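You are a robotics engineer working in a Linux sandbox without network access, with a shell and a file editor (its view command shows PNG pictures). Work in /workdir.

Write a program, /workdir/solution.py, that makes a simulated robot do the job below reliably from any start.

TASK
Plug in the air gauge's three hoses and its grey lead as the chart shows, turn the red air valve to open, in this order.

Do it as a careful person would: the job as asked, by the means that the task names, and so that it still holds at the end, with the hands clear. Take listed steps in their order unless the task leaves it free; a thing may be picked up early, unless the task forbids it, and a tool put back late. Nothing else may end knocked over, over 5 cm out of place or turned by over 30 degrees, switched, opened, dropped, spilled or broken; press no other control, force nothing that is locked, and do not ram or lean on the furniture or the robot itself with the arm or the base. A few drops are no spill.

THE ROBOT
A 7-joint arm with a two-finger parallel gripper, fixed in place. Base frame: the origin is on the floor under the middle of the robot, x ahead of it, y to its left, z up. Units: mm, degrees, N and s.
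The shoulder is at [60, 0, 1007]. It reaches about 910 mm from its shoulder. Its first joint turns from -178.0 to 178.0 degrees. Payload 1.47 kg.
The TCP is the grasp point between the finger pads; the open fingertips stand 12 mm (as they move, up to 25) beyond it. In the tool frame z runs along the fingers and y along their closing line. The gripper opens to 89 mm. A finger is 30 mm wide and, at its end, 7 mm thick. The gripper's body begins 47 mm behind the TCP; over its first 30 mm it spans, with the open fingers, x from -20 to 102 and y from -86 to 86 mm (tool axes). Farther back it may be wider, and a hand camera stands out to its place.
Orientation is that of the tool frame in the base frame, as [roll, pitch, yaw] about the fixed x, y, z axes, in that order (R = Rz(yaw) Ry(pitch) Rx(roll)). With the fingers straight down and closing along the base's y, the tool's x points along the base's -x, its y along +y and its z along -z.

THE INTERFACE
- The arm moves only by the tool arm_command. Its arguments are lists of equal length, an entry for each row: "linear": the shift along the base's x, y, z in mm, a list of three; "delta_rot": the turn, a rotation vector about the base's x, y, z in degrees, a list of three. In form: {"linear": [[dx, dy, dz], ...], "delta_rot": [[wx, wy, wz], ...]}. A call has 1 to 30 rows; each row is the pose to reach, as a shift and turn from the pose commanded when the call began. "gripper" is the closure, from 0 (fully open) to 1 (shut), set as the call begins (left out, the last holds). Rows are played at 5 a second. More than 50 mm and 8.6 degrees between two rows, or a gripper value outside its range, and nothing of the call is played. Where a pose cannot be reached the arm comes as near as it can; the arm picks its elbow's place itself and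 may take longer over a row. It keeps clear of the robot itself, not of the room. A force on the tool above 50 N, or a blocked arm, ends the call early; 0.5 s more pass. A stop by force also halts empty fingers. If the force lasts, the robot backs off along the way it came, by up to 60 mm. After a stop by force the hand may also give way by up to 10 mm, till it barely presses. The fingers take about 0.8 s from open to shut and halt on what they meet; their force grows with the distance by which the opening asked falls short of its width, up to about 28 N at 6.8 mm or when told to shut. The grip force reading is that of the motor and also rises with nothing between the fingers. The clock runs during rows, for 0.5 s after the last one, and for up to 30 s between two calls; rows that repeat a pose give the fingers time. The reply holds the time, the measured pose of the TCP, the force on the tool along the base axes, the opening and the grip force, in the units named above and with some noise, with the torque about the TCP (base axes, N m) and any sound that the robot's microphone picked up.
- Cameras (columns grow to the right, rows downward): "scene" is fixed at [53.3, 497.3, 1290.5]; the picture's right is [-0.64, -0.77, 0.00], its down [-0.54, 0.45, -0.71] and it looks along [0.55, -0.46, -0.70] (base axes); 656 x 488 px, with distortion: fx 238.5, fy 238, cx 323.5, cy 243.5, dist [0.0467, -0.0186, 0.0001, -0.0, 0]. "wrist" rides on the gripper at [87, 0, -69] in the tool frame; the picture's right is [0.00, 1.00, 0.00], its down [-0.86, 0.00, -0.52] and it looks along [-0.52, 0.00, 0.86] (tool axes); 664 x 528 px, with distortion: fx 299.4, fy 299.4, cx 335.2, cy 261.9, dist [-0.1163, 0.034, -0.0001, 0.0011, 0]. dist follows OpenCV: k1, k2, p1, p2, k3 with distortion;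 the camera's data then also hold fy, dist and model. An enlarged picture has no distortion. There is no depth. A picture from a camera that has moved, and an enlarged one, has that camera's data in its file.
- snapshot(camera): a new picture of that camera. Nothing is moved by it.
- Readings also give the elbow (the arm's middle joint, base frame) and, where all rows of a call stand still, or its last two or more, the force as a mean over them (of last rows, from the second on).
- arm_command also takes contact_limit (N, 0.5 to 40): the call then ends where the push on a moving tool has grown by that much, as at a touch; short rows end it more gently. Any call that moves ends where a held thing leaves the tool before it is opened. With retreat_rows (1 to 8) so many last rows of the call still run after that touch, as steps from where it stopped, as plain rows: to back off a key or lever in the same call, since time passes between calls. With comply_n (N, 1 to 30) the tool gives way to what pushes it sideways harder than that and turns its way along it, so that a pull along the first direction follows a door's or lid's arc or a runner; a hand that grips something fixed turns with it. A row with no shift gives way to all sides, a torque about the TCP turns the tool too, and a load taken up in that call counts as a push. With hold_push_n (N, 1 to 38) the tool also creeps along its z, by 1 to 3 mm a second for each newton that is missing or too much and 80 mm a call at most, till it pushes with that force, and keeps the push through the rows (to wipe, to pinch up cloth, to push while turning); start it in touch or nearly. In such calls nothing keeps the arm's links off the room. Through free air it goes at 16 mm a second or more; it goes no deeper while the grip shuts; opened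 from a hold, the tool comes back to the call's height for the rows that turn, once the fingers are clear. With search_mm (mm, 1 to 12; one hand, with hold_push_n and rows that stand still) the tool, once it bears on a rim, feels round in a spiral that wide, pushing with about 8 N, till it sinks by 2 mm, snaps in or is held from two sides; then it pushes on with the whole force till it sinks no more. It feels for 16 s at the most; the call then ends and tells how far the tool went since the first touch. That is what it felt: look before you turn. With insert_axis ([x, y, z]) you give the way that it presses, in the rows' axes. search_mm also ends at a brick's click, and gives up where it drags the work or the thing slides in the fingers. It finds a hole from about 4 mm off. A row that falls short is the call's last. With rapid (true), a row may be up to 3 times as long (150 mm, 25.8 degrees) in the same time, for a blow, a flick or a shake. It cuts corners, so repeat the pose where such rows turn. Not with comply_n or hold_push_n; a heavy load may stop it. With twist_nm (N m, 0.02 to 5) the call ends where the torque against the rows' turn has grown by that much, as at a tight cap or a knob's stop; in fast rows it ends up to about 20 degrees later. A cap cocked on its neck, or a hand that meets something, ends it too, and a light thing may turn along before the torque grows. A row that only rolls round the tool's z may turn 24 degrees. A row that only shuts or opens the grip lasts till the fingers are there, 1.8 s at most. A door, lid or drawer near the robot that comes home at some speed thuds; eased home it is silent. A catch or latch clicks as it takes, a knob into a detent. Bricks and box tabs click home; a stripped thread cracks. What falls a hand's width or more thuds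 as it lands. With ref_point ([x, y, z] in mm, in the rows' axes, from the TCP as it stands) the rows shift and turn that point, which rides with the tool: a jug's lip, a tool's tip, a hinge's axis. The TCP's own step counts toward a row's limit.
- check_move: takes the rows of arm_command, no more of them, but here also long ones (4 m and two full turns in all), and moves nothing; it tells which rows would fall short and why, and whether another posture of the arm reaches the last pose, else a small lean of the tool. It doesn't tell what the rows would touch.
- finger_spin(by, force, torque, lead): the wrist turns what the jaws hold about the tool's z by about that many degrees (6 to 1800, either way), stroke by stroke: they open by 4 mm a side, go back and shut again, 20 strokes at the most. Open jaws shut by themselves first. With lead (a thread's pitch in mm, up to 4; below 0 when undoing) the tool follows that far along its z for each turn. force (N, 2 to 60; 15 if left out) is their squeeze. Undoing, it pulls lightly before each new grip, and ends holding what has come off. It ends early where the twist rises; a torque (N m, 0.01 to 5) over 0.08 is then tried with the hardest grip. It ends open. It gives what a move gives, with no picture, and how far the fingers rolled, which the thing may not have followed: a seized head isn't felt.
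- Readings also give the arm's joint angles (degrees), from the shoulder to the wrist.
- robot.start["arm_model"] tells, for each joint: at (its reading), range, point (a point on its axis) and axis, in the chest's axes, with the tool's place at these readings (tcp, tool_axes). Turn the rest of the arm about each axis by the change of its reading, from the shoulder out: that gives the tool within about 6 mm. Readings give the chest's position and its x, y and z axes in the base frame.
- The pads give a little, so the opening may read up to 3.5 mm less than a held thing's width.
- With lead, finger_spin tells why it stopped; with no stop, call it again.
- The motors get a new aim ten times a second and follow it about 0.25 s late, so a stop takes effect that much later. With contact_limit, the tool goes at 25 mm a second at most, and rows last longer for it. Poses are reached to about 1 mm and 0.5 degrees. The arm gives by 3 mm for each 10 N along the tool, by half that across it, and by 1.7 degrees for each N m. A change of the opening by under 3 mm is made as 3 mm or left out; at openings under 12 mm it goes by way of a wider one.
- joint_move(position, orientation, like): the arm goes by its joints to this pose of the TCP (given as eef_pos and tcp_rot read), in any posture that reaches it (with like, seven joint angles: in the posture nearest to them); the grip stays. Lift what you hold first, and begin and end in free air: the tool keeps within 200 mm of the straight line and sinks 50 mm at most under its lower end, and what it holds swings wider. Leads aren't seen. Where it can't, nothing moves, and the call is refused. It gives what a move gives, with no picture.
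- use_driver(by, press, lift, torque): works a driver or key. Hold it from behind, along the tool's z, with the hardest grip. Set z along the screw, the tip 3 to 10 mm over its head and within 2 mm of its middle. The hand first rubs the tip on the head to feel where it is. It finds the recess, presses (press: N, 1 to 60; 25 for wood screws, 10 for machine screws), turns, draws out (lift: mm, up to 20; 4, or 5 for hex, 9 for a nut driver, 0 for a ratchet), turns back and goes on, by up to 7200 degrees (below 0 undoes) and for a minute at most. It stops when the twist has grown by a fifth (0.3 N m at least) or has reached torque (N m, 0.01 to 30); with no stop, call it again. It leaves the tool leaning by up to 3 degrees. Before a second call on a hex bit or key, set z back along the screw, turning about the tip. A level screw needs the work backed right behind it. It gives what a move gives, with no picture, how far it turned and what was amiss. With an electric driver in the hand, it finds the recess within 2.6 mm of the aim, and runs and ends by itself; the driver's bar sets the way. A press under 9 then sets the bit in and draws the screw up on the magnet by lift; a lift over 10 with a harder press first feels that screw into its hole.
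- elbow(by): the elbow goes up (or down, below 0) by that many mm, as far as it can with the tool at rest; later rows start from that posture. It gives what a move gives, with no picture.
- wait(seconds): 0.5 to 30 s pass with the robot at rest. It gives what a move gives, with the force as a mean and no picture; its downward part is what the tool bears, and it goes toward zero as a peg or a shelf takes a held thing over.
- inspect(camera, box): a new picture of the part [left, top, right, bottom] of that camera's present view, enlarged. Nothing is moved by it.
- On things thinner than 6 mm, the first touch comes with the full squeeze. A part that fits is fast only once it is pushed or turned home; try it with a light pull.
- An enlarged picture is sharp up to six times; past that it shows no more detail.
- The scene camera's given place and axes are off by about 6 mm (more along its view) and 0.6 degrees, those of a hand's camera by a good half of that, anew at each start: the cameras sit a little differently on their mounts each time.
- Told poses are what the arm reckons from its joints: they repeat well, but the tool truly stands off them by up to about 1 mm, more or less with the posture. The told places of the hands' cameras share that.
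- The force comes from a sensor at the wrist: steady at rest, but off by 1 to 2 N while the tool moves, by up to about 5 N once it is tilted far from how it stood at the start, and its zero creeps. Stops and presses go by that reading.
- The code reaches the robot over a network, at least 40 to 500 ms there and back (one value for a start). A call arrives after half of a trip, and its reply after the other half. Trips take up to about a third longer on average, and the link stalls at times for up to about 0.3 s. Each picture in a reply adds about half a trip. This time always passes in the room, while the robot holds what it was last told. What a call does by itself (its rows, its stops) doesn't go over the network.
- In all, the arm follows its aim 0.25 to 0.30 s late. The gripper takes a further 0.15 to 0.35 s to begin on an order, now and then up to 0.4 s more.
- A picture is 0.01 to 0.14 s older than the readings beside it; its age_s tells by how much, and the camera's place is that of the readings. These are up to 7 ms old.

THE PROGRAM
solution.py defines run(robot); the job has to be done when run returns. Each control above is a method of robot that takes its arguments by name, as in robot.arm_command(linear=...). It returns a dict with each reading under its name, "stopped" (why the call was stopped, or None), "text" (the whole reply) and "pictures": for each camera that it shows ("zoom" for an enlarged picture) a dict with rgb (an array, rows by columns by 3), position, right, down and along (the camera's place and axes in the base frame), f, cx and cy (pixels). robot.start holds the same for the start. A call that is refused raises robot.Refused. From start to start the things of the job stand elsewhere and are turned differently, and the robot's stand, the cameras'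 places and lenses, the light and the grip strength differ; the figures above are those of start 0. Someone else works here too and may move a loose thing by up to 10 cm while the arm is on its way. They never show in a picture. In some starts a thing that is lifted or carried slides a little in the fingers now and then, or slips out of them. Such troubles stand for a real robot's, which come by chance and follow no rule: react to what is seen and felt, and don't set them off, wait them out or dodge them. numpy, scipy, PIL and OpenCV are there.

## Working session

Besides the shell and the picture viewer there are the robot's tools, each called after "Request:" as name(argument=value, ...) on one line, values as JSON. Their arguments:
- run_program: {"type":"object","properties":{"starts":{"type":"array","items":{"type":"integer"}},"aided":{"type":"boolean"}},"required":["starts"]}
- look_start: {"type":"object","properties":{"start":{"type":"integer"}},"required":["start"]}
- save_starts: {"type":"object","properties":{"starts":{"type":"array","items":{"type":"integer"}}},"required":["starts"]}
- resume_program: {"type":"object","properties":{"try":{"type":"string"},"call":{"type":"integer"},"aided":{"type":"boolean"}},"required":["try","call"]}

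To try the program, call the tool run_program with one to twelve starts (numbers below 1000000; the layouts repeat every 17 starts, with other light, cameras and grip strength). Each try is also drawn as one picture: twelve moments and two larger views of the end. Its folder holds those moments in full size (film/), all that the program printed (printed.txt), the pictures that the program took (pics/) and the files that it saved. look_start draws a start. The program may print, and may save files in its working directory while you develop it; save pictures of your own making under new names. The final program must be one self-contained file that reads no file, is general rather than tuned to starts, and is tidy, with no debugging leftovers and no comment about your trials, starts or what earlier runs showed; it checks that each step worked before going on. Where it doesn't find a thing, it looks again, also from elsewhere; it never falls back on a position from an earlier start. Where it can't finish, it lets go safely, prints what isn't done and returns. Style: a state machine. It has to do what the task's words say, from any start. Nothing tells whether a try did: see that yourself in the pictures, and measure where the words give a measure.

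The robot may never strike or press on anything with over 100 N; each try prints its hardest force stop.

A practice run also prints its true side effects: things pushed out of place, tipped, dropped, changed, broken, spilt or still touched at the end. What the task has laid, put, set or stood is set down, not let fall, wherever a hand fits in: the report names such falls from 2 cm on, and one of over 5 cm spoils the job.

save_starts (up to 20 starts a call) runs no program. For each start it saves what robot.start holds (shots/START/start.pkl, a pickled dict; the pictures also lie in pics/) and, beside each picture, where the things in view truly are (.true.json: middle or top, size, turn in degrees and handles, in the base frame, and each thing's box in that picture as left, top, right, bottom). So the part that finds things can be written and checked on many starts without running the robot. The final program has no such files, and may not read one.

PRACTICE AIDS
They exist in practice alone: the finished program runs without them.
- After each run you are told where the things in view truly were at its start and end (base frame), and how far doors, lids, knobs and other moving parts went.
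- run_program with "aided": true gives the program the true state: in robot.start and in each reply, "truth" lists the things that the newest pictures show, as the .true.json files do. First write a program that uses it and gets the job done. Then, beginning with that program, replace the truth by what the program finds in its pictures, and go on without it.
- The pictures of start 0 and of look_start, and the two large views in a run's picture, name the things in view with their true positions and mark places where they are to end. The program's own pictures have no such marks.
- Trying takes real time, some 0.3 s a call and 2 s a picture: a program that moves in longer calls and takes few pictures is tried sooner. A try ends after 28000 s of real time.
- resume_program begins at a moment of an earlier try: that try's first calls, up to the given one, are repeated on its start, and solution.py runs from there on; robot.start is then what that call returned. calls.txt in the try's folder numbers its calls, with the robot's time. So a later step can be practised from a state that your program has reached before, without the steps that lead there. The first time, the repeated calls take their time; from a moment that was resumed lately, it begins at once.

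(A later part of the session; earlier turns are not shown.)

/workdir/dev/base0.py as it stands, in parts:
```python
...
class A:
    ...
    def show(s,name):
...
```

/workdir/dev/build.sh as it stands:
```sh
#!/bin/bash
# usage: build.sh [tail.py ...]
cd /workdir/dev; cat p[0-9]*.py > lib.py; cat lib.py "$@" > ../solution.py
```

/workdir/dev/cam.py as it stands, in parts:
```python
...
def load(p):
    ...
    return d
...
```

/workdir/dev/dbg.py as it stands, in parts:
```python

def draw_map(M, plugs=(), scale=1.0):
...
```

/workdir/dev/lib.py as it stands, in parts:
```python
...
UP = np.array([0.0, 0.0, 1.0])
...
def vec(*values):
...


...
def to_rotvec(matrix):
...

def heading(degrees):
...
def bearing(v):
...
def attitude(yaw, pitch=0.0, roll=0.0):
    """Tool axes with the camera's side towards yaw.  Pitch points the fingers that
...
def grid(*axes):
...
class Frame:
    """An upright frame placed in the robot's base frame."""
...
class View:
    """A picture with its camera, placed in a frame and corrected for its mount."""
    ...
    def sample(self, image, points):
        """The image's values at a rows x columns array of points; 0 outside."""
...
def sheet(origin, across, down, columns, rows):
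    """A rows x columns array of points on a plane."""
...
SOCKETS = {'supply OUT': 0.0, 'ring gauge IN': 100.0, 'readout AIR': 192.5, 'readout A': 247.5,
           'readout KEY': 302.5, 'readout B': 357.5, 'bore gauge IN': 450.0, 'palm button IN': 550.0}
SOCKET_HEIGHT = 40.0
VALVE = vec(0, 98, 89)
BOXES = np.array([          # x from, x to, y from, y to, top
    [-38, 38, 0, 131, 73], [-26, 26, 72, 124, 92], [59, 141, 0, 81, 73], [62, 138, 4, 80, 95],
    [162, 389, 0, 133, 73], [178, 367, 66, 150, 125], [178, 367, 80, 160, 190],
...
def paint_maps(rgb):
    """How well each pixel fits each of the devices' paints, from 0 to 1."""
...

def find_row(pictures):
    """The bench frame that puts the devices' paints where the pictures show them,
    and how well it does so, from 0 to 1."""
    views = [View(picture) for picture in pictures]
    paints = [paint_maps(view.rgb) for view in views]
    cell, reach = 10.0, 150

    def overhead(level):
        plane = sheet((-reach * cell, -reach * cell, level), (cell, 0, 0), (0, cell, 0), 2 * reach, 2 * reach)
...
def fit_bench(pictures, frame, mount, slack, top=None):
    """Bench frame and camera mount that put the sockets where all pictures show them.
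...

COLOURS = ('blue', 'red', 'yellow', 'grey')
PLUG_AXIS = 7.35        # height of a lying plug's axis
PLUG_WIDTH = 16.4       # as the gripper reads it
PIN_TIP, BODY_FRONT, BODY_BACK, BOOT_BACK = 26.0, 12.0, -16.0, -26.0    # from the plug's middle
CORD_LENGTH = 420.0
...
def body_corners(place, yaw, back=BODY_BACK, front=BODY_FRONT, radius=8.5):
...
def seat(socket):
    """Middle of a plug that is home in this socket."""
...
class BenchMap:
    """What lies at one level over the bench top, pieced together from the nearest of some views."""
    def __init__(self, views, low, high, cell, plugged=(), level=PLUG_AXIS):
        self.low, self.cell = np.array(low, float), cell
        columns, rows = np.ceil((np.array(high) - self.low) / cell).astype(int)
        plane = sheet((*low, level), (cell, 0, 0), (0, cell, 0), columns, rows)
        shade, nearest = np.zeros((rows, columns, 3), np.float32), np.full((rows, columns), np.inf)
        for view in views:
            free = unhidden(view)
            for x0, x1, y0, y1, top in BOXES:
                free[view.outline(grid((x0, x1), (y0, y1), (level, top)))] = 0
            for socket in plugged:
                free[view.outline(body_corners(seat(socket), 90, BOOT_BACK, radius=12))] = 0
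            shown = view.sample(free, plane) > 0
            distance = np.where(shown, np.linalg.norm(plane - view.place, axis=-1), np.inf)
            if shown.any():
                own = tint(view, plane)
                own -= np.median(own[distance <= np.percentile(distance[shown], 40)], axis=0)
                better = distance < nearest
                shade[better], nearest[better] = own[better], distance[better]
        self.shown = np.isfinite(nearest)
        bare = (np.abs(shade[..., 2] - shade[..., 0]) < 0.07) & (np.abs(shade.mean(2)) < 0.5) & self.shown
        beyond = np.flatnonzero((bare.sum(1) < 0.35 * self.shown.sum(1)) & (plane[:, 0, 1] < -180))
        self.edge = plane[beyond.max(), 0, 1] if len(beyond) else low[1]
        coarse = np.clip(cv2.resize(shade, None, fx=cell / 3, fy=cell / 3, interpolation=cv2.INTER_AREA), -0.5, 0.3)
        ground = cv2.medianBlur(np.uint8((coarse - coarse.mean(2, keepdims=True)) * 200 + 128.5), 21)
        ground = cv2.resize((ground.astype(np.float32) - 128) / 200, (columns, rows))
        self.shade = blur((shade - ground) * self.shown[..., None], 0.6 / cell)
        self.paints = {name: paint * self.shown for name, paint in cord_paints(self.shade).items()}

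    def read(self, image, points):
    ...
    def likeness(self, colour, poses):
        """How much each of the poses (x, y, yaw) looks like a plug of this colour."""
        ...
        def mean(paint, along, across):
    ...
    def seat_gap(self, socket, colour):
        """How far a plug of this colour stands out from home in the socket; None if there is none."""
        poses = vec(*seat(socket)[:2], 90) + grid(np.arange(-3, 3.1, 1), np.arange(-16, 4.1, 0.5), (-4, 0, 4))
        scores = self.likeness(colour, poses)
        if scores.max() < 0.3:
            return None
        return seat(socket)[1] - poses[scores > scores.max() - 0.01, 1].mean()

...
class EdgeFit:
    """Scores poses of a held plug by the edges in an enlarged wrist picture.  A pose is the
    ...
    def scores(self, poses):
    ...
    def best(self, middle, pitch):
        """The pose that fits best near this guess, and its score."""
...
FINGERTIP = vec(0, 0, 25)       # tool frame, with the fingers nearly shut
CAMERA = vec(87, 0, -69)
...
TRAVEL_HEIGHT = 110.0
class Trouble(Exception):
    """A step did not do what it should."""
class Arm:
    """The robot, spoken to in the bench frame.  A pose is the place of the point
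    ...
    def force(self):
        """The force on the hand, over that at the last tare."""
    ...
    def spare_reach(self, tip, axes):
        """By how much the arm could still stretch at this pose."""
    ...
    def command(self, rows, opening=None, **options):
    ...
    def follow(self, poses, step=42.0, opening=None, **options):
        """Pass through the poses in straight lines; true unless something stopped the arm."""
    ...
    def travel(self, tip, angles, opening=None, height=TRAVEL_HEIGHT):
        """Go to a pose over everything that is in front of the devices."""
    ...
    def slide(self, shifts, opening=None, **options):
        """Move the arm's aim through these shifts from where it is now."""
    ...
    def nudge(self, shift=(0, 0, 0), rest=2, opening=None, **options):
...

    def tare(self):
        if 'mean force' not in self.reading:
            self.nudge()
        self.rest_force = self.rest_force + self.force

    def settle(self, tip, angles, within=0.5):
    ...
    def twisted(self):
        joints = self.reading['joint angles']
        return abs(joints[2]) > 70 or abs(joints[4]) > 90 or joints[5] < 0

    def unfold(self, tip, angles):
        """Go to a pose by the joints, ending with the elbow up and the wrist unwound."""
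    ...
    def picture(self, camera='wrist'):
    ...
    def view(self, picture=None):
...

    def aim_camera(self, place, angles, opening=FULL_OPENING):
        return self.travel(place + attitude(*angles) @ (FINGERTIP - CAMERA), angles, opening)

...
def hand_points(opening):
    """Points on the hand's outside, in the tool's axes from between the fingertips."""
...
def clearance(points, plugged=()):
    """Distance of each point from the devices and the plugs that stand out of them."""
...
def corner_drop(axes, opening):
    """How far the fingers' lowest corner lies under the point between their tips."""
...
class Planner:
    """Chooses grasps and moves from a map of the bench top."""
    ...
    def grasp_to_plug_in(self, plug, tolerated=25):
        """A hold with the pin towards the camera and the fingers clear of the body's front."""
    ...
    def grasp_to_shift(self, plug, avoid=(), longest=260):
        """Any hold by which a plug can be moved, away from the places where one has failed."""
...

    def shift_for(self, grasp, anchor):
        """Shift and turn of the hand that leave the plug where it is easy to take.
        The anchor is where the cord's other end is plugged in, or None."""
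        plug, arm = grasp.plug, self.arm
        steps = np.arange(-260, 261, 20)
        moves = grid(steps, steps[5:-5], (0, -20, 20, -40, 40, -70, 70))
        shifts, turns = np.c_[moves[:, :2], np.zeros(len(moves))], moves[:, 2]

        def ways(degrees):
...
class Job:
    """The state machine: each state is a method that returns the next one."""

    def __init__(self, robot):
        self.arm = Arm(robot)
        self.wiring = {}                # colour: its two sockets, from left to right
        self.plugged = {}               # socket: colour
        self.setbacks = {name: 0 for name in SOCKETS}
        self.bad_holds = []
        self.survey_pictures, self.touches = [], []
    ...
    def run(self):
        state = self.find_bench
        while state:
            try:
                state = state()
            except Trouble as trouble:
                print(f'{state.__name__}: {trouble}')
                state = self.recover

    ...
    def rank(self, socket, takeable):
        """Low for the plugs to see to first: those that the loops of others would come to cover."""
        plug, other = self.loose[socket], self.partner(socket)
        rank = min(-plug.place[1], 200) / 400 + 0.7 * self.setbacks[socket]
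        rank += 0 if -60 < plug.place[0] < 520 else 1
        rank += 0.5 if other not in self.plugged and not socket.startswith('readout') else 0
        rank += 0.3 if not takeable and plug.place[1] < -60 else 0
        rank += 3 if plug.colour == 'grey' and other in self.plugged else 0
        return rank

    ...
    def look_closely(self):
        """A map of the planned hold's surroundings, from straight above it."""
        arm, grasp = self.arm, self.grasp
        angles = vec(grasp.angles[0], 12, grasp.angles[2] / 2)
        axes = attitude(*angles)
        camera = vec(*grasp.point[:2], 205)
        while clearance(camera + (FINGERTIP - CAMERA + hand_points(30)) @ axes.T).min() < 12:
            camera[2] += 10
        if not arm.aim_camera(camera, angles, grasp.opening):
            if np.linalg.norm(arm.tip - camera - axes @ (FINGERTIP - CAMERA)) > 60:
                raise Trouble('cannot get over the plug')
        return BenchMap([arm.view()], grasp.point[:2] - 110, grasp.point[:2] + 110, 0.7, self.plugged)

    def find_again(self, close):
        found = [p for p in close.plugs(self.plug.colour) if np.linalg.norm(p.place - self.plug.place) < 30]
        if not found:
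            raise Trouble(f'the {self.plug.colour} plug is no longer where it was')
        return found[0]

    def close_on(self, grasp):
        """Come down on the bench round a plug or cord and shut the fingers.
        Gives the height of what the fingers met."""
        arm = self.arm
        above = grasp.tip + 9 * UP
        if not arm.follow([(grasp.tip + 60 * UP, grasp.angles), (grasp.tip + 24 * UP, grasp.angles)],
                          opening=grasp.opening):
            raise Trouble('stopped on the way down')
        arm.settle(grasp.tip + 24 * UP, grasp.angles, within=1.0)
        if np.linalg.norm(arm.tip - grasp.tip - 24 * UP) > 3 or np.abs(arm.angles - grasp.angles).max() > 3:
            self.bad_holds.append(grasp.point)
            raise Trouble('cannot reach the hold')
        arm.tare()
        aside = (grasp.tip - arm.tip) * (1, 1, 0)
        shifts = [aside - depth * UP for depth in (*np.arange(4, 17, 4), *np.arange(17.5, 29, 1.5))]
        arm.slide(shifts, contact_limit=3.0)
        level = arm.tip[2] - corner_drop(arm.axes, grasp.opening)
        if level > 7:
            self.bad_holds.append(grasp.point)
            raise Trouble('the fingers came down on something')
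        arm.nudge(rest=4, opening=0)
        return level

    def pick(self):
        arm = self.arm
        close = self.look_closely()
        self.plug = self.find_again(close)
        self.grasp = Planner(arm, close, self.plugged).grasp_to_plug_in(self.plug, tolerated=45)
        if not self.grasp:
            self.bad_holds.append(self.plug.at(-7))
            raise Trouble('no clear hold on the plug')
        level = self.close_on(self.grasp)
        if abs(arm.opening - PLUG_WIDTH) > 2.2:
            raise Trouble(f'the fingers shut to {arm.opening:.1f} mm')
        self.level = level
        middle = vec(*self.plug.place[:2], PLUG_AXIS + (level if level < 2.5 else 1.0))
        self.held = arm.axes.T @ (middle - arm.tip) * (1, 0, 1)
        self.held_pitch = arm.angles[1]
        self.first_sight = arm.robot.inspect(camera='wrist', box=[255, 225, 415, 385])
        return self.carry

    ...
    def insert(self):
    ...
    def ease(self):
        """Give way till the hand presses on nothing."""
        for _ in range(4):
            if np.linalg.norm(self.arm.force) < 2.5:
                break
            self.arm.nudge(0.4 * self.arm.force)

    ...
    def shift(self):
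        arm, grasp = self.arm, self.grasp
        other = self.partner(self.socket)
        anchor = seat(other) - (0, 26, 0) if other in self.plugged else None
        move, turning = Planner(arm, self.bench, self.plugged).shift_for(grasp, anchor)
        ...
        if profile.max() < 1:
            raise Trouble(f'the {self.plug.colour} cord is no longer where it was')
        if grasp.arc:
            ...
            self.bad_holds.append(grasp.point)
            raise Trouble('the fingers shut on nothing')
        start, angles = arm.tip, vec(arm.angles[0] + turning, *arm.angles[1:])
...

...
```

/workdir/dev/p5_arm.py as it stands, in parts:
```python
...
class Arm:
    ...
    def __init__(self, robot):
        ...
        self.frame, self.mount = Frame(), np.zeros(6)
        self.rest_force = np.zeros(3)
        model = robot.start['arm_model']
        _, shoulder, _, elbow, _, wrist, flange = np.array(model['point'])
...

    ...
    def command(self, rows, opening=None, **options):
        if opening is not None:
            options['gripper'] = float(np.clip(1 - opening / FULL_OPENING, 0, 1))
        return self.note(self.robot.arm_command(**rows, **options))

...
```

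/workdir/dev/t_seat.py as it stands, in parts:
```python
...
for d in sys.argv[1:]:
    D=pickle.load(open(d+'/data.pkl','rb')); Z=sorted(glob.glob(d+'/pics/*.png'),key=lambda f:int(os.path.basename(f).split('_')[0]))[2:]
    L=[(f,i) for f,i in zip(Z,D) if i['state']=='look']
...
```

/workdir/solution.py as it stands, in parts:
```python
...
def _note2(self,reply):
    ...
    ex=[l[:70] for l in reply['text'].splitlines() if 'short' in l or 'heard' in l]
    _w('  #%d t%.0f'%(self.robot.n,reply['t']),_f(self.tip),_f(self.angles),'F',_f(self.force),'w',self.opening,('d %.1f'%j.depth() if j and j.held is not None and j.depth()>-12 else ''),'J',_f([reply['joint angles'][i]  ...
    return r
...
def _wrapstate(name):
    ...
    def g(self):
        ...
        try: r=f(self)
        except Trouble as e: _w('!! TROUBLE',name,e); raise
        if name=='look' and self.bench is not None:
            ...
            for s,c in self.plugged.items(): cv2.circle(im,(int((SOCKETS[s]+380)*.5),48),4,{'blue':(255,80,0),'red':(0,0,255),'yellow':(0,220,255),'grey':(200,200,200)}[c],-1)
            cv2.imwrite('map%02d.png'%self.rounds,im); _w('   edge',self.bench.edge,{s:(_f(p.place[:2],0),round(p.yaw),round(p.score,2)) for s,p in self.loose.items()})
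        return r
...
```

```bash
cd /workdir
python3 - <<'E'
s=open('dev/p2_bench.py').read()
s=s.replace("""SOCKET_HEIGHT = 40.0
""","""WIRING = {                  # the chart: each cord's two sockets, from left to right
    'blue': ('supply OUT', 'readout AIR'), 'red': ('ring gauge IN', 'readout A'),
    'yellow': ('readout B', 'bore gauge IN'), 'grey': ('readout KEY', 'palm button IN')}
SOCKET_HEIGHT = 40.0
""").replace("""VALVE = vec(0, 98, 89)
""","""VALVE = vec(0, 98, 89)
VALVE_OPEN = 135.0          # bearing of the lever when it points to OPEN
""")
s+='''

def find_lever(view):
    """Middle and bearing (0 to 180) of the valve's red lever; None if it does not show."""
    plane = sheet(VALVE - (40, 40, 0), (0.5, 0, 0), (0, 0.5, 0), 161, 161)
    red = view.sample(paint_maps(view.rgb)['red'], plane) > 0.5
    points = plane[ndimage.binary_fill_holes(ndimage.binary_closing(red, iterations=4))][:, :2]
    if len(points) < 1500:
        return None
    spreads, ways = np.linalg.eigh(np.cov(points.T))
    if spreads[1] < 2 * spreads[0]:
        return None
    return points.mean(0), bearing(ways[:, 1]) % 180
'''
open('dev/p2_bench.py','w').write(s)
s=open('dev/p4_plugs.py').read()
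s=s.replace("COLOURS = ('blue', 'red', 'yellow', 'grey')\nPLUG_AXIS","PLUG_AXIS").replace("PLUG_WIDTH = 16.4       # as the gripper reads it\n","PLUG_WIDTHS = 13.0, 18.3    # as the gripper may read them\n")
s=s.replace("body_corners(seat(socket), 90, BOOT_BACK, radius=12)","body_corners(seat(socket), 90, BOOT_BACK - 6, radius=12)")
s=s.replace("np.arange(-16, 4.1, 0.5), (-4, 0, 4))\n        scores = self.likeness(colour, poses)\n        if scores.max() < 0.3:","np.arange(-13, 4.1, 0.5), (-4, 0, 4))\n        scores = self.likeness(colour, poses)\n        if scores.max() < 0.5:")
open('dev/p4_plugs.py','w').write(s)
s=open('dev/p6_plan.py').read()
s=s.replace("COLOURS","WIRING")
s=s.replace('''    def shift_for(self, grasp, anchor):''','''    def bare_spot(self):
        """A place on the bench top, in front of the devices, that is far from every cord."""
        room = ndimage.distance_transform_edt((self.anything < 0.4) & self.bench.shown) * self.bench.cell
        spots = grid(np.arange(0, 450, 10), np.arange(-200, -79, 10), (0,))
        return spots[np.argmax(np.minimum(self.bench.read(room, spots), 60) - np.abs(spots[:, 0] - 250) / 20)]

    def shift_for(self, grasp, anchor):''')
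open('dev/p6_plan.py','w').write(s)
s=open('dev/p5_arm.py').read()
s=s.replace('''    def tare(self):''','''    def steer(self, shift, angles, about):
        """Shift the arm's aim, and turn it about a point by most of what the tool lacks of these angles."""
        lack = np.clip(0.7 * to_rotvec(attitude(*angles) @ self.axes.T), -2, 2)
        linear, turning, lever = (self.frame.axes @ v for v in (shift, lack, about - self.tip + self.axes @ FINGERTIP))
        self.command({'linear': [linear.tolist()] * 3, 'delta_rot': [turning.tolist()] * 3}, ref_point=lever.tolist())

    def touch_down(self, tip, beyond=5.0):
        """Sink on this place till the hand meets something."""
        self.tare()
        aside, height = (tip - self.tip) * (1, 1, 0), self.tip[2] - tip[2]
        depths = *np.arange(4, height - 7, 4), *np.arange(max(height - 6.5, 1), height + beyond, 1.5)
        return bool(self.slide([aside - depth * UP for depth in depths], contact_limit=3.0)['stopped'])

    def tare(self):''')
s=s.replace('''    def aim_camera(self''','''    def view_of_fingers(self):
        """An enlarged view of what is between the fingertips."""
        column, row = View(self.robot.start['pictures']['wrist']).centre
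        box = [round(edge) for edge in (column - 100, row - 45, column + 100, row + 140)]
        return self.view(self.robot.inspect(camera='wrist', box=box)['pictures']['zoom'])

    def aim_camera(self''')
open('dev/p5_arm.py','w').write(s)
E
cat > dev/p7_job.py <<'E'

# ---------------------------------------------------------------- the job

SURVEY_POSES = [((40, -140, 215), (180, 22, -18)), ((140, -100, 215), (90, 24, 0)), ((120, -140, 215), (0, 20, 14)),
                ((480, -140, 215), (0, 22, 18)), ((500, -150, 215), (90, 42, 0)), ((330, -130, 215), (90, 34, 0)),
                ((330, -140, 215), (160, 15, -18))]
LOOK_POSES = [((x, -115, 340), (90, 16, 0)) for x in (-40, 270, 580)]
SPARE_LOOK_POSES = [((x, -60, 300), (90, 20, 0)) for x in (-170, 120, 420, 640)]
CARRY_HEIGHT = 55.0
LANE = -85.0            # y at which a carried plug clears those that are plugged in
PIN_LENGTH = PIN_TIP - BODY_FRONT
PAST_THE_RIM = 4.5      # depth from which a pin is surely in its hole
INWARD = vec(0, 1, 0)
SIDEWAYS = vec(1, 0, 1)
MOST_ROUNDS = 45
MOST_TROUBLES = 45


class Hold:
    """How a plug sits in the fingers: its middle in the tool's axes from the fingertips,
    and the tool's angles at which it is level and points at the devices."""

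    def __init__(self, middle, angles):
        self.middle, self.angles = middle, angles

    def pose_for(self, place):
        return place - attitude(*self.angles) @ self.middle, self.angles


class Job:
    """The state machine: each state is a method that returns the next one."""

    def __init__(self, robot):
        self.arm = Arm(robot)
        self.overviews = list(robot.start['pictures'].values())
        self.survey_pictures = []
        self.surveyed = self.touched = self.valve_open = False
        self.socket_error = np.zeros(3)     # where seated plugs were felt to be, from where the pictures put them
        self.bench = None
        self.gaps = {}                      # socket with a plug in it: how far that stands out from home
        self.loose = {}                     # empty socket: the plug that is meant for it
        self.setbacks = dict.fromkeys(SOCKETS, 0)
        self.bad_holds = []
        self.plug = self.socket = self.grasp = self.hold = None
        self.rounds = self.troubles = self.misses = self.valve_turns = 0

    def run(self):
        state = self.find_bench
        while state:
            try:
                state = state()
            except (Trouble, self.arm.robot.Refused) as trouble:
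                print(f'{state.__name__}: {trouble}')
                self.troubles += 1
                state = self.recover if self.troubles < MOST_TROUBLES + 3 else self.report

    # ------------------------------------------------------------ getting the lie of things

    def find_bench(self):
        frame, quality = find_row(self.overviews)
        if quality < 0.65:
            return self.look_round
        self.arm.frame = frame
        return self.survey

    def look_round(self):
        """Take more pictures of the room, from near the robot."""
        arm = self.arm
        if len(self.overviews) > 2:
            return self.report
        for outward in (-50, 0, 50):
            arm.unfold(arm.shoulder + 340 * heading(outward), (outward, 25, 0))
            self.overviews += [arm.picture(), arm.picture('scene')]
        return self.find_bench

    def survey(self):
        """Measure the row of sockets, and the camera's mount with it, from several sides."""
        arm = self.arm
        if len(self.survey_pictures) >= 3 * len(SURVEY_POSES):
            return self.report
        arm.unfold(vec(200, -160, 220), (90, 10, 0))
        elsewhere = len(self.survey_pictures) * vec(2, -2, 1)
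        for place, angles in SURVEY_POSES:
            arm.aim_camera(place + elsewhere, angles)
            self.survey_pictures.append(arm.picture())
        frame, mount = arm.frame, arm.mount
        for slack in (30, 6):
            frame, mount, sightings = fit_bench(self.survey_pictures, frame, mount, slack)
        if sightings < 12:
            return self.survey
        arm.frame, arm.mount, self.surveyed = frame, mount, True
        return self.look

    def views_from(self, poses):
        arm, views = self.arm, []
        for place, angles in poses[::1 if arm.tip[0] < 270 else -1]:
            arm.aim_camera(vec(*place), angles)
            if arm.twisted():
                arm.unfold(arm.tip, arm.angles)
            views.append(arm.view())
        return views

    def take_stock(self, views):
        """Note what is in the sockets and what lies loose; true if every plug is accounted for."""
        fronts = BenchMap(views, (-60, -200), (610, 0), 1.0, level=SOCKET_HEIGHT)
        gaps = {socket: fronts.seat_gap(socket, colour) for colour, pair in WIRING.items() for socket in pair}
        self.gaps = {socket: gap for socket, gap in gaps.items() if gap is not None}
        self.bench = BenchMap(views, (-380, -300), (920, 110), 1.25, self.gaps)
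        self.loose = {}
        for colour, sockets in WIRING.items():
            empty = [socket for socket in sockets if socket not in self.gaps]
            plugs = [p for p in self.bench.plugs(colour) if len(p.cord) > 5][:len(empty)] if empty else []
            plugs.sort(key=lambda p: p.place[0])
            if len(plugs) < len(empty) and plugs and plugs[0].cord[-1, 0] < plugs[0].place[0]:
                empty = empty[1:]
            self.loose.update(zip(empty, plugs))
        return len(self.gaps) + len(self.loose) == len(SOCKETS)

    def look(self):
        self.rounds += 1
        self.socket = None
        views = self.views_from(LOOK_POSES)
        if not self.take_stock(views):
            self.take_stock(views + self.views_from(SPARE_LOOK_POSES))
        return self.choose if self.touched else self.touch_bench

    def touch_bench(self):
        """Feel for the bench top, which tells the height of the sockets better than pictures do."""
        arm, angles = self.arm, vec(90, 9, 0)
        tip = Planner(arm, self.bench, self.gaps).bare_spot() + corner_drop(attitude(*angles), 17) * UP
        arm.travel(tip + 24 * UP, angles, opening=17)
        met = arm.touch_down(tip, beyond=8)
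        level = arm.tip[2] - corner_drop(arm.axes, 17)
        if not met or abs(level) > 3.6 + self.troubles:
            raise Trouble('the bench top is not where the pictures put it')
        arm.frame, arm.mount, _ = fit_bench(self.survey_pictures, arm.frame, arm.mount, 6, arm.frame.origin[2] + level)
        self.touched = True
        return self.choose

    # ------------------------------------------------------------ deciding

    @staticmethod
    def partner(socket):
        return next(other for pair in WIRING.values() if socket in pair for other in pair if other != socket)

    def unfinished(self):
        return [socket for socket in SOCKETS if self.gaps.get(socket, PIN_LENGTH) > 3]

    def rank(self, socket, takeable):
        """Low for the plugs to see to first: those that the loops of others would come to cover."""
        plug, other = self.loose[socket], self.partner(socket)
        rank = min(-plug.place[1], 200) / 400 + 0.7 * self.setbacks[socket]
        rank += 0 if -60 < plug.place[0] < 520 else 1
        rank += 0.5 if other not in self.gaps and not socket.startswith('readout') else 0
        rank += 0.3 if not takeable and plug.place[1] < -60 else 0
        rank += 3 if plug.colour == 'grey' and other in self.gaps else 0
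        return rank

    def choose(self):
        if not self.unfinished():
            return self.report if self.valve_open else self.look_at_valve
        if self.rounds > MOST_ROUNDS or self.troubles > MOST_TROUBLES:
            return self.report
        self.misses = 0
        for self.socket in self.unfinished():
            if self.socket in self.gaps:
                return self.take_in_socket
        planner = Planner(self.arm, self.bench, self.gaps)
        direct = {socket: planner.grasp_to_plug_in(plug) for socket, plug in self.loose.items()}
        queue = sorted(self.loose, key=lambda socket: self.rank(socket, direct[socket]))
        while queue:
            self.socket = queue.pop(0)
            self.plug, other = self.loose[self.socket], self.partner(self.socket)
            self.grasp = direct[self.socket]
            if self.grasp and all(np.linalg.norm(self.grasp.point - place) > 8 for place in self.bad_holds):
                return self.pick
            self.grasp = planner.grasp_to_shift(self.plug, self.bad_holds)
            if self.grasp:
                return self.shift
            queue.sort(key=lambda socket: socket != other)
        self.bad_holds.clear()
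        self.troubles += 5
        raise Trouble('no plug is to be had')

    # ------------------------------------------------------------ taking and moving plugs

    def look_closely(self):
        """A map of the planned hold's surroundings, from straight above it."""
        arm, grasp = self.arm, self.grasp
        angles = vec(grasp.angles[0], 12, grasp.angles[2] / 2)
        axes = attitude(*angles)
        camera = vec(*grasp.point[:2], 205)
        while clearance(camera + (FINGERTIP - CAMERA + hand_points(30)) @ axes.T).min() < 12:
            camera[2] += 10
        if not arm.aim_camera(camera, angles, grasp.opening):
            if np.linalg.norm(arm.tip - camera - axes @ (FINGERTIP - CAMERA)) > 60:
                self.spoil_hold('cannot get over the plug')
        return BenchMap([arm.view()], grasp.point[:2] - 110, grasp.point[:2] + 110, 0.7, self.gaps)

    def spoil_hold(self, reason):
        self.bad_holds.append(self.grasp.point)
        raise Trouble(reason)

    def close_on(self, grasp):
        """Come down on the bench round a plug or cord and shut the fingers."""
        arm, over = self.arm, grasp.tip + 24 * UP
        if not arm.follow([(grasp.tip + 60 * UP, grasp.angles), (over, grasp.angles)], opening=grasp.opening):
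            self.spoil_hold('stopped on the way down')
        arm.settle(over, grasp.angles, within=1.0)
        if np.linalg.norm(arm.tip - over) > 3 or np.abs(arm.angles - grasp.angles).max() > 3:
            self.spoil_hold('cannot reach the hold')
        arm.touch_down(grasp.tip)
        if arm.tip[2] - corner_drop(arm.axes, grasp.opening) > 7:
            self.spoil_hold('the fingers came down on something')
        arm.nudge(rest=4, opening=0)

    def holds_plug(self):
        return PLUG_WIDTHS[0] < self.arm.opening < PLUG_WIDTHS[1]

    def pick(self):
        arm = self.arm
        close = self.look_closely()
        found = [p for p in close.plugs(self.plug.colour) if np.linalg.norm(p.place - self.plug.place) < 30]
        if not found:
            raise Trouble(f'the {self.plug.colour} plug is no longer where it was')
        self.plug = found[0]
        self.grasp = (Planner(arm, close, self.gaps).grasp_to_plug_in(self.plug, tolerated=45)
                      or self.spoil_hold('no clear hold on the plug'))
        self.close_on(self.grasp)
        if not self.holds_plug():
            raise Trouble(f'the fingers shut to {arm.opening:.1f} mm')
        self.hold = Hold(arm.axes.T @ (self.plug.place - arm.tip) * (1, 0, 1), vec(90, arm.angles[1], 0))
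        return self.carry

    def lean_to_reach(self):
        """Roll the hold until the arm reaches the socket with it."""
        for roll in (0, -5, -10, -15, -20, -25):
            self.hold.angles[2] = roll
            tip, angles = self.hold.pose_for(seat(self.socket) + 6 * INWARD)
            if self.arm.spare_reach(tip, attitude(*angles)) > 22:
                break

    def carry(self):
        arm = self.arm
        self.lean_to_reach()
        tip, angles = self.hold.pose_for(vec(SOCKETS[self.socket], LANE, CARRY_HEIGHT))
        lifted = vec(*arm.tip[:2], tip[2])
        path = [(lifted, arm.angles), (vec(lifted[0], min(lifted[1], tip[1]), tip[2]), arm.angles), (tip, angles)]
        if not arm.follow(path, step=25):
            raise Trouble('stopped on the way to the socket')
        return self.take_aim

    def take_aim(self):
        """See how the plug sits in the fingers now."""
        arm, hold = self.arm, self.hold
        if not self.holds_plug():
            raise Trouble('the plug has left the fingers')
        fit = EdgeFit(arm.view_of_fingers(), arm.tip, arm.axes, self.plug.colour)
        pose, score = fit.best(hold.middle, hold.angles[1])
        if score < 0.4:
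            raise Trouble('cannot make out the plug in the fingers')
        self.hold = Hold(pose[:3], vec(90 - pose[4], pose[3] - 0.5, 0))
        self.lean_to_reach()
        tip, angles = self.hold.pose_for(seat(self.socket))
        hand = tip + hand_points(arm.opening) @ attitude(*angles).T
        if angles[1] > 27 or abs(pose[4]) > 8 or clearance(hand, self.gaps).min() < 0:
            raise Trouble('the plug sits badly in the fingers')
        return self.enter

    # ------------------------------------------------------------ plugging in

    def pose_at(self, depth):
        """The pose that has the held plug's pin so deep in the socket."""
        return self.hold.pose_for(seat(self.socket) + self.socket_error + (depth - PIN_LENGTH) * INWARD)

    def from_home(self):
        """Where the held plug is, from where it would be if it were home."""
        return self.arm.tip + self.arm.axes @ self.hold.middle - seat(self.socket) - self.socket_error

    def depth(self):
        return self.from_home()[1] + PIN_LENGTH

    def advance(self, by):
        """A step into the socket that gives way sideways and keeps the plug straight."""
        mouth = seat(self.socket) + self.socket_error + BODY_FRONT * INWARD
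        self.arm.steer(0.3 * self.arm.force * SIDEWAYS + by * INWARD, self.hold.angles, mouth)

    def ease(self):
        """Give way till the hand presses on nothing."""
        for _ in range(8):
            if np.linalg.norm(self.arm.force) < 2.5:
                break
            self.advance(np.clip(0.4 * self.arm.force[1], -3.5, 3.5))

    def enter(self):
        """Get the pin past the socket's rim, by feel if it does not go straight in."""
        arm = self.arm
        tip, angles = self.pose_at(-14)
        arm.follow([(vec(tip[0], arm.tip[1] + 15, tip[2] + 6), angles), (tip, angles)], step=15)
        arm.follow([self.pose_at(-9)])
        arm.follow([self.pose_at(-4.5)])
        arm.tare()
        arm.heard = ''
        arm.follow([self.pose_at(-3), self.pose_at(8)], step=1.5, contact_limit=7.0)
        arm.nudge()
        for _ in range(4):
            if self.depth() > PAST_THE_RIM or -arm.force[1] > 8:
                break
            self.advance(2.0)
        if self.depth() < PAST_THE_RIM:
            self.ease()
            arm.nudge(rest=3, hold_push_n=10, search_mm=6, insert_axis=(arm.frame.axes @ INWARD).tolist())
            for _ in range(2):
                self.advance(0)
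        return self.push_home if self.depth() > PAST_THE_RIM and self.holds_plug() else self.draw_back

    def draw_back(self):
        """Back away from the socket for another try."""
        self.misses += 1
        if self.misses > 2:
            raise Trouble('the pin does not go into the socket')
        self.leave_socket()
        return self.take_aim

    def leave_socket(self):
        arm = self.arm
        clear = arm.tip - (self.depth() + 10) * INWARD
        arm.follow([(clear, arm.angles)], step=5)
        arm.follow([self.hold.pose_for(vec(SOCKETS[self.socket], LANE, CARRY_HEIGHT))], step=20)

    def push_home(self):
        arm = self.arm
        for _ in range(18):
            if 'snap' in arm.heard or -arm.force[1] > 27 or self.depth() > PIN_LENGTH + 2:
                break
            self.advance(2.5 if -arm.force[1] < 10 else 1.8)
        self.ease()
        if 'snap' in arm.heard or self.depth() > PIN_LENGTH - 2:
            return self.tug
        self.setbacks[self.socket] += 1
        return self.let_go if self.depth() > 6 or not self.grasp else self.draw_back

    def tug(self):
        """Try the plug with a light pull."""
        arm, error = self.arm, self.from_home()
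        start = self.depth()
        for _ in range(8):
            self.advance(-0.9)
            if arm.force[1] > 4 or start - self.depth() > 3:
                break
        if start - self.depth() > 3 and self.misses < 2:
            self.misses += 1
            arm.heard = ''
            return self.push_home
        if self.grasp and 'snap' in arm.heard:
            self.socket_error += 0.5 * np.clip(error, -3, 3)
        self.ease()
        return self.let_go

    def take_in_socket(self):
        """Take a fresh, straight hold on a plug that is only part of the way in."""
        arm = self.arm
        self.grasp, self.hold = None, Hold(vec(8, 0, -3.5), vec(90, 9, 0))
        self.lean_to_reach()
        tip, angles = self.pose_at(PIN_LENGTH - self.gaps[self.socket])
        arm.travel(tip + 30 * UP, angles, opening=28)
        arm.settle(tip + 30 * UP, angles, within=1.0)
        if arm.touch_down(tip, beyond=0):
            raise Trouble('the fingers came down on something')
        arm.settle(tip, angles)
        arm.tare()
        arm.nudge(rest=4, opening=0)
        if not self.holds_plug():
            raise Trouble(f'the fingers shut to {arm.opening:.1f} mm')
        arm.heard = ''
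        return self.push_home

    # ------------------------------------------------------------ putting things down

    def better_place(self):
        """Shift and turn from the present grasp to where its plug is easy to take."""
        other = self.partner(self.socket)
        anchor = seat(other) + BOOT_BACK * INWARD if other in self.gaps else None
        return Planner(self.arm, self.bench, self.gaps).shift_for(self.grasp, anchor)

    def shift(self):
        """Move a plug that cannot be taken as it lies."""
        arm, grasp = self.arm, self.grasp
        move, turning = self.better_place()
        close = self.look_closely()
        paint, along = close.paints[self.plug.colour], heading(grasp.angles[0])
        across = np.arange(-9, 9.1, 0.5)[:, None] * heading(grasp.angles[0] + 90)
        profile = sum(close.read(paint, grasp.point + across + ahead * along) for ahead in (-8, 0, 8))
        if profile.max() < 1:
            self.spoil_hold(f'the {self.plug.colour} cord is no longer where it was')
        if grasp.arc:
            grasp.tip = grasp.tip + profile @ across / profile.sum()
        self.close_on(grasp)
        if arm.opening < 2:
            self.spoil_hold('the fingers shut on nothing')
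        start, angles = arm.tip + 14 * UP, vec(arm.angles[0] + turning, *arm.angles[1:])
        arm.follow([(start, arm.angles), (start + move, angles)], step=18)
        arm.touch_down(start + move - 12 * UP, beyond=0)
        return self.let_go

    def put_down(self):
        """Lay the held plug on a free part of the bench, near where it came from."""
        arm = self.arm
        if abs(self.from_home()[0]) < 10 and self.depth() > -20:
            self.leave_socket()
        move, turning = self.better_place()
        angles = vec(self.grasp.angles[0] + turning, np.clip(self.hold.angles[1], 5, 15), 0)
        tip = vec(*(self.grasp.point + move)[:2], corner_drop(attitude(*angles), arm.opening))
        self.hold = None
        arm.follow([(vec(*tip[:2], CARRY_HEIGHT), angles), (tip + 24 * UP, angles)], step=22)
        arm.touch_down(tip)
        return self.let_go

    def let_go(self):
        arm = self.arm
        self.hold = None
        arm.nudge(rest=3, opening=max(arm.opening + 12, 18) if arm.opening < 20 else None)
        if arm.tip[2] < TRAVEL_HEIGHT + 20:
            clear = arm.tip - 20 * arm.axes[:, 2]
            arm.follow([(clear, arm.angles), (vec(*clear[:2], TRAVEL_HEIGHT + 40), arm.angles)])
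        return self.look

    def recover(self):
        if not self.surveyed:
            return self.find_bench
        if self.socket:
            self.setbacks[self.socket] += 1
        return self.put_down if self.hold and self.grasp and self.arm.opening > 2 else self.let_go

    # ------------------------------------------------------------ the valve

    def look_at_valve(self):
        arm = self.arm
        for place in ((0, 85, 270), (-40, 60, 250)):
            arm.travel(vec(*arm.tip[:2], max(arm.tip[2], 150)), arm.angles)
            arm.aim_camera(vec(*place), (90, 25, 0), 40)
            self.lever = find_lever(arm.view())
            if self.lever:
                break
        else:
            raise Trouble('the valve does not show')
        self.valve_open = abs(self.lever[1] - VALVE_OPEN) < 5
        if self.valve_open:
            return self.look
        self.valve_turns += 1
        return self.turn_valve if self.valve_turns < 5 else self.report

    def turn_valve(self):
        arm, (middle, lever) = self.arm, self.lever
        tip, start, end = vec(*middle, VALVE[2] - 8), vec(lever, 15, 0), vec(VALVE_OPEN + 2, 15, 0)
        arm.follow([(tip + 50 * UP, start), (tip + 24 * UP, start)], opening=40)
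        if arm.touch_down(tip, beyond=0):
            raise Trouble('the fingers came down on the valve')
        arm.nudge(rest=5, opening=0)
        if arm.opening < 6:
            raise Trouble('the fingers missed the lever')
        arm.follow([(arm.tip, start + (end - start) * k / 20) for k in range(1, 21)], twist_nm=0.8)
        arm.nudge(rest=4, opening=40)
        arm.follow([(arm.tip + 60 * UP, arm.angles)])
        return self.look_at_valve

    # ------------------------------------------------------------ the end

    def report(self):
        for socket in self.unfinished():
            print(f'not done: no plug is home in {socket}')
        print('all is plugged in and the air is on' if self.valve_open and not self.unfinished()
              else 'not done: the air valve is not open' if not self.valve_open else 'the air is on')


def run(robot):
    Job(robot).run()
E
cat > dev/x_full.py <<'E'

import pickle
MOST_ROUNDS=22
_LOG=open('log.txt','w'); _DATA=[]
def _w(*a): print(*a,file=_LOG,flush=True)
def _f(x,n=1): return '['+' '.join(('%.'+str(n)+'f')%v for v in x)+']'
class _Spy:
    def __init__(s,robot): s._r=robot; s.start=robot.start; s.Refused=robot.Refused; s.job=None; s.n=0; s.truth=robot.start.get('truth'); s.state=''
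    def __getattr__(s,name):
        f=getattr(s._r,name)
        def call(**k):
            r=f(**k); s.n+=1
            if r.get('pictures'):
                s.truth=r.get('truth'); j=s.job; a=j.arm
                info=dict(n=s.n,state=s.state,truth=s.truth,frame=(a.frame.origin,a.frame.yaw),mount=a.mount,tip=a.tip,axes=a.axes,opening=a.opening,held=j.hold.middle if j.hold else None,socket=j.socket,colour=j.plug.colour if j.plug else None,plugged=dict(j.gaps),shoulder=a.shoulder)
                _DATA.append(info); pickle.dump(_DATA,open('data.pkl','wb'))
            return r
        return call
_note=Arm.note
def _note2(self,reply):
    r=_note(self,reply); j=self.robot.job
    ex=[l[:70] for l in reply['text'].splitlines() if 'short' in l or 'heard' in l]
    _w('  #%d t%.0f'%(self.robot.n,reply['t']),_f(self.tip),_f(self.angles),'F',_f(self.force),'w',self.opening,('d %.1f e %s T %s'%(j.depth(),_f(j.from_home()[[0,2]]),_f(self.frame.axes.T@reply['torque'],2)) if j and j.hold and j.socket and j.depth()>-16 else ''),'J',_f([reply['joint angles'][i] for i in (2,4,5,6)],0),(reply['stopped'] or '')[:60],*ex)
    return r
Arm.note=_note2
_best=EdgeFit.best
def _best2(self,m,p):
    r=_best(self,m,p); _w('   fit',_f(r[0]),round(r[1],2),'guess',_f(m),round(p,1)); return r
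EdgeFit.best=_best2
def _wrapstate(name):
    f=getattr(Job,name)
    def g(self):
        spy=self.arm.robot; spy.state=name; gr=self.grasp
        _w('==',name,*([self.socket,self.plug.colour,_f(self.plug.place[:2],0),round(self.plug.yaw),'arc',gr.arc,_f(gr.angles,0),'open',gr.opening,'clutter',round(gr.clutter)] if name in('pick','shift','carry') else [self.socket] if name=='take_in_socket' else []))
        try: r=f(self)
        except Exception as e: _w('!! TROUBLE',name,e); raise
        if name=='look' and self.bench is not None:
            im=draw_map(self.bench,self.loose.values(),0.5); cv2.putText(im,'#%d'%spy.n,(4,14),0,0.5,(255,255,255),1)
            for c,pair in WIRING.items():
                for s in pair:
                    if s in self.gaps: cv2.circle(im,(int((SOCKETS[s]+380)*.5),48),4,{'blue':(255,80,0),'red':(0,0,255),'yellow':(0,220,255),'grey':(200,200,200)}[c],-1 if self.gaps[s]<3 else 1)
            cv2.imwrite('map%02d.png'%self.rounds,im); _w('   edge',self.bench.edge,'gaps',_f(self.gaps.values()),{s:(_f(p.place[:2],0),round(p.yaw),round(float(p.score),2)) for s,p in self.loose.items()})
        if name=='tug': _w('   socket_error',_f(self.socket_error))
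        if name=='look_at_valve': _w('   lever',self.lever)
        if name=='touch_bench': _w('   frame',_f(self.arm.frame.origin),round(self.arm.frame.yaw,2),_f(self.arm.mount,2))
        return r
    g.__name__=name; setattr(Job,name,g)
for _n in 'find_bench look_round survey look touch_bench choose pick carry take_aim enter draw_back push_home tug take_in_socket shift put_down let_go recover haul look_at_valve turn_valve report'.split():
    if hasattr(Job,_n): _wrapstate(_n)
def run(robot):
    spy=_Spy(robot); job=Job(spy); spy.job=job
    if 'RESUME' in globals(): RESUME(job)
    else: job.run()
E
dev/build.sh dbg.py x_full.py; python3 -m pyflakes dev/lib.py 2>/dev/null; python3 - <<'E'
import sys,glob,os,pickle; sys.path.insert(0,'/workdir/dev')
from lib import *
import cam
for s in (6,7):
    d='/workdir/runs/013_start%d'%s
    D=pickle.load(open(d+'/data.pkl','rb')); Z=sorted(glob.glob(d+'/pics/*.png'),key=lambda f:int(os.path.basename(f).split('_')[0]))[2:]
    for k in (-3,-2): print(find_lever(View(cam.load(Z[k]),Frame(*D[k]['frame']),D[k]['mount'])))
E
```

```text
(array([-0.5066726 , 97.60387011]), 45.26504567499653)
(array([ 1.16725664, 97.19800885]), 134.97865281181075)
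(array([-0.25274243, 97.67244405]), 44.8663973500621)
(array([ 1.44036697, 97.69069463]), 135.28611958881305)
```

```bash
cd /workdir && python3 - <<'E'
s=open('dev/p2_bench.py').read()
s=s.replace('''"""Middle and bearing (0 to 180) of''','''"""Bearing (0 to 180) of''').replace('''    if spreads[1] < 2 * spreads[0]:
        return None
    return points.mean(0), bearing(ways[:, 1]) % 180''','''    return bearing(ways[:, 1]) % 180 if spreads[1] > 2 * spreads[0] else None''')
open('dev/p2_bench.py','w').write(s)
s=open('dev/p5_arm.py').read()
s=s.replace("self.rest_force = np.zeros(3)\n","self.rest_force, self.shut = np.zeros(3), False\n",1)
s=s.replace("        if opening is not None:\n","        if opening is not None:\n            self.shut = opening == 0\n")
open('dev/p5_arm.py','w').write(s)
s=open('dev/p7_job.py').read()
s=s.replace("        arm.nudge(rest=3, opening=max(arm.opening + 12, 18) if arm.opening < 20 else None)\n","        if arm.shut:\n            arm.nudge(rest=3, opening=max(arm.opening + 12, 18))\n")
s=s.replace("self.grasp = self.hold = None\n        self.rounds","self.grasp = self.hold = self.lever = None\n        self.rounds")
s=s.replace("            if self.lever:\n","            if self.lever is not None:\n").replace("abs(self.lever[1] - VALVE_OPEN)","abs(self.lever - VALVE_OPEN)")
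s=s.replace("""        arm, (middle, lever) = self.arm, self.lever
        tip, start, end = vec(*middle, VALVE[2] - 8), vec(lever, 15, 0), vec(VALVE_OPEN + 2, 15, 0)""","""        arm, tip = self.arm, VALVE - 8 * UP
        start, end = vec(self.lever, 15, 0), vec(VALVE_OPEN + 2, 15, 0)""")
s=s.replace("""        for self.socket in self.unfinished():
            if self.socket in self.gaps:
                return self.take_in_socket
""","""        self.socket = next((socket for socket in self.unfinished() if socket in self.gaps), None)
        if self.socket:
            return self.take_in_socket
""")
open('dev/p7_job.py','w').write(s)
E
dev/build.sh dbg.py x_full.py; python3 -c "import ast;ast.parse(open('solution.py').read())"
```

```text
(no output)
```

Request:
run_program(starts=[1,3,6,0], aided=true)

```text
start 1: the program ran to its end; ended at 678 s after 392 calls; force stops 0; side effects: none; picture: runs/014_start1/film.png
truly, at the start (base frame, mm): blue hose middle [370.0, -171.0, 743.0]; blue hose plug middle [359.0, 63.0, 747.0], turned 3.0 degrees; blue hose plug middle [381.0, -405.0, 747.0], turned 3.0 degrees; red hose middle [424.0, -129.0, 743.0]; red hose plug middle [397.0, 103.0, 747.0], turned 6.0 degrees; red hose plug middle [449.0, -362.0, 747.0], turned 6.0 degrees; yellow hose middle [319.0, -400.0, 743.0]; yellow hose plug middle [309.0, -166.0, 747.0], turned 2.0 degrees; yellow hose plug middle [329.0, -634.0, 747.0], turned 2.0 degrees; grey lead middle [443.0, -470.0, 745.0]; grey lead plug middle [460.0, -239.0, 748.0], turned -12.0 degrees; grey lead plug middle [445.0, -704.0, 747.0], turned 1.0 degrees; red air valve middle [612.0, 26.0, 825.0], turned to 0.0 degrees (shut 0.0, open 90.0)
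truly, at the end (base frame, mm): blue hose middle [410.0, -116.0, 768.0]; blue hose plug middle [503.0, 25.0, 780.0], turned -90.0 degrees; blue hose plug middle [503.0, -168.0, 780.0], turned 92.0 degrees; red hose middle [386.0, -151.0, 758.0]; red hose plug middle [503.0, -75.0, 780.0], turned -90.0 degrees; red hose plug middle [503.0, -223.0, 780.0], turned 90.0 degrees; yellow hose middle [381.0, -367.0, 761.0]; yellow hose plug middle [503.0, -332.0, 780.0], turned -90.0 degrees; yellow hose plug middle [503.0, -425.0, 780.0], turned 90.0 degrees; grey lead middle [429.0, -354.0, 775.0]; grey lead plug middle [503.0, -277.0, 780.0], turned -91.0 degrees; grey lead plug middle [503.0, -524.0, 780.0], turned 88.0 degrees; red air valve middle [612.0, 24.0, 825.0], turned to 90.0 degrees (shut 0.0, open 90.0)
truly, parts that move: red air valve turns from 0 (shut) to 90 (open) degrees: 0 at the start, 0 to 90 on the way, 90 at the end
carry: stopped on the way to the socket
all is plugged in and the air is on

start 3: the program ran to its end; ended at 798 s after 423 calls; force stops 0; side effects: none; picture: runs/014_start3/film.png
truly, at the start (base frame, mm): blue hose middle [441.0, 168.0, 743.0]; blue hose plug middle [271.0, 328.0, 747.0], turned 47.0 degrees; blue hose plug middle [611.0, 7.0, 747.0], turned 47.0 degrees; red hose middle [405.0, 329.0, 743.0]; red hose plug middle [219.0, 470.0, 747.0], turned 53.0 degrees; red hose plug middle [591.0, 187.0, 747.0], turned 53.0 degrees; yellow hose middle [572.0, -52.0, 743.0]; yellow hose plug middle [417.0, 123.0, 747.0], turned 42.0 degrees; yellow hose plug middle [728.0, -227.0, 747.0], turned 42.0 degrees; grey lead middle [689.0, 23.0, 743.0]; grey lead plug middle [495.0, 153.0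, 747.0], turned 56.0 degrees; grey lead plug middle [884.0, -107.0, 747.0], turned 56.0 degrees; red air valve middle [450.0, 486.0, 825.0], turned to 0.0 degrees (shut 0.0, open 90.0)
truly, at the end (base frame, mm): blue hose middle [411.0, 244.0, 767.0]; blue hose plug middle [373.0, 409.0, 780.0], turned -45.0 degrees; blue hose plug middle [510.0, 272.0, 780.0], turned 136.0 degrees; red hose middle [413.0, 203.0, 757.0]; red hose plug middle [444.0, 338.0, 780.0], turned -45.0 degrees; red hose plug middle [548.0, 234.0, 780.0], turned 135.0 degrees; yellow hose middle [565.0, 44.0, 762.0]; yellow hose plug middle [626.0, 156.0, 780.0], turned -45.0 degrees; yellow hose plug middle [692.0, 90.0, 780.0], turned 135.0 degrees; grey lead middle [587.0, 85.0, 773.0]; grey lead plug middle [587.0, 195.0, 780.0], turned -46.0 degrees; grey lead plug middle [762.0, 20.0, 780.0], turned 134.0 degrees; red air valve middle [451.0, 485.0, 825.0], turned to 90.0 degrees (shut 0.0, open 90.0)
truly, parts that move: red air valve turns from 0 (shut) to 90 (open) degrees: 0 at the start, 0 to 90 on the way, 90 at the end
all is plugged in and the air is on

start 6: the program ran to its end; ended at 860 s after 526 calls; force stops 0; side effects: none; picture: runs/014_start6/film.png
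truly, at the start (base frame, mm): blue hose middle [216.0, 534.0, 743.0]; blue hose plug middle [-17.0, 531.0, 747.0], turned 89.0 degrees; blue hose plug middle [450.0, 552.0, 747.0], turned 97.0 degrees; red hose middle [78.0, 480.0, 743.0]; red hose plug middle [-156.0, 462.0, 747.0], turned 94.0 degrees; red hose plug middle [311.0, 497.0, 747.0], turned 94.0 degrees; yellow hose middle [533.0, 396.0, 743.0]; yellow hose plug middle [299.0, 386.0, 747.0], turned 92.0 degrees; yellow hose plug middle [767.0, 406.0, 747.0], turned 92.0 degrees; grey lead middle [452.0, 511.0, 743.0]; grey lead plug middle [223.0, 461.0, 747.0], turned 102.0 degrees; grey lead plug middle [681.0, 560.0, 747.0], turned 102.0 degrees; red air valve middle [24.0, 662.0, 825.0], turned to 0.0 degrees (shut 0.0, open 90.0)
truly, at the end (base frame, mm): blue hose middle [115.0, 438.0, 756.0]; blue hose plug middle [25.0, 553.0, 780.0], turned 0.0 degrees; blue hose plug middle [218.0, 552.0, 779.0], turned -179.0 degrees; red hose middle [199.0, 431.0, 765.0]; red hose plug middle [125.0, 553.0, 780.0], turned 179.0 degrees; red hose plug middle [273.0, 553.0, 780.0], turned 0.0 degrees; yellow hose middle [417.0, 431.0, 760.0]; yellow hose plug middle [383.0, 553.0, 780.0], turned 0.0 degrees; yellow hose plug middle [475.0, 553.0, 780.0], turned 179.0 degrees; grey lead middle [315.0, 521.0, 754.0]; grey lead plug middle [328.0, 552.0, 780.0], turned 0.0 degrees; grey lead plug middle [483.0, 555.0, 747.0], turned 86.0 degrees; red air valve middle [24.0, 662.0, 825.0], turned to 0.0 degrees (shut 0.0, open 90.0)
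truly, parts that move: red air valve turns from 0 (shut) to 90 (open) degrees: 0 at the start, 0 to 0 on the way, 0 at the end
shift: the fingers came down on something
choose: no plug is to be had
shift: the fingers came down on something
choose: no plug is to be had
shift: the fingers came down on something
choose: no plug is to be had
shift: the fingers came down on something
choose: no plug is to be had
shift: the fingers came down on something
not done: no plug is home in palm button IN
not done: the air valve is not open

start 0: the program ran to its end; ended at 635 s after 443 calls; force stops 0; side effects: none; picture: runs/014_start0/film.png
truly, at the start (base frame, mm): blue hose middle [295.0, 239.0, 743.0]; blue hose plug middle [105.0, 375.0, 747.0], turned 54.0 degrees; blue hose plug middle [485.0, 102.0, 747.0], turned 54.0 degrees; red hose middle [492.0, 210.0, 743.0]; red hose plug middle [320.0, 369.0, 747.0], turned 47.0 degrees; red hose plug middle [663.0, 51.0, 747.0], turned 47.0 degrees; yellow hose middle [607.0, -53.0, 743.0]; yellow hose plug middle [431.0, 101.0, 747.0], turned 49.0 degrees; yellow hose plug middle [783.0, -207.0, 747.0], turned 49.0 degrees; grey lead middle [562.0, 106.0, 743.0]; grey lead plug middle [398.0, 273.0, 747.0], turned 44.0 degrees; grey lead plug middle [726.0, -61.0, 747.0], turned 44.0 degrees; red air valve middle [450.0, 486.0, 825.0], turned to 0.0 degrees (shut 0.0, open 90.0)
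truly, at the end (base frame, mm): blue hose middle [458.0, 79.0, 740.0]; blue hose plug middle [386.0, -28.0, 600.0], turned 93.0 degrees; blue hose plug middle [510.0, 272.0, 780.0], turned 137.0 degrees; red hose middle [442.0, 186.0, 765.0]; red hose plug middle [444.0, 338.0, 780.0], turned -45.0 degrees; red hose plug middle [548.0, 234.0, 780.0], turned 135.0 degrees; yellow hose middle [566.0, 43.0, 760.0]; yellow hose plug middle [626.0, 156.0, 780.0], turned -45.0 degrees; yellow hose plug middle [692.0, 90.0, 780.0], turned 136.0 degrees; grey lead middle [587.0, 53.0, 761.0]; grey lead plug middle [587.0, 195.0, 780.0], turned -46.0 degrees; grey lead plug middle [762.0, 20.0, 780.0], turned 135.0 degrees; red air valve middle [450.0, 486.0, 825.0], turned to 0.0 degrees (shut 0.0, open 90.0)
truly, parts that move: red air valve turns from 0 (shut) to 90 (open) degrees: 0 at the start, 0 to 0 on the way, 0 at the end
shift: the fingers came down on something
choose: no plug is to be had
choose: no plug is to be had
choose: no plug is to be had
choose: no plug is to be had
choose: no plug is to be had
choose: no plug is to be had
choose: no plug is to be had
choose: no plug is to be had
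not done: no plug is home in supply OUT
not done: the air valve is not open
```

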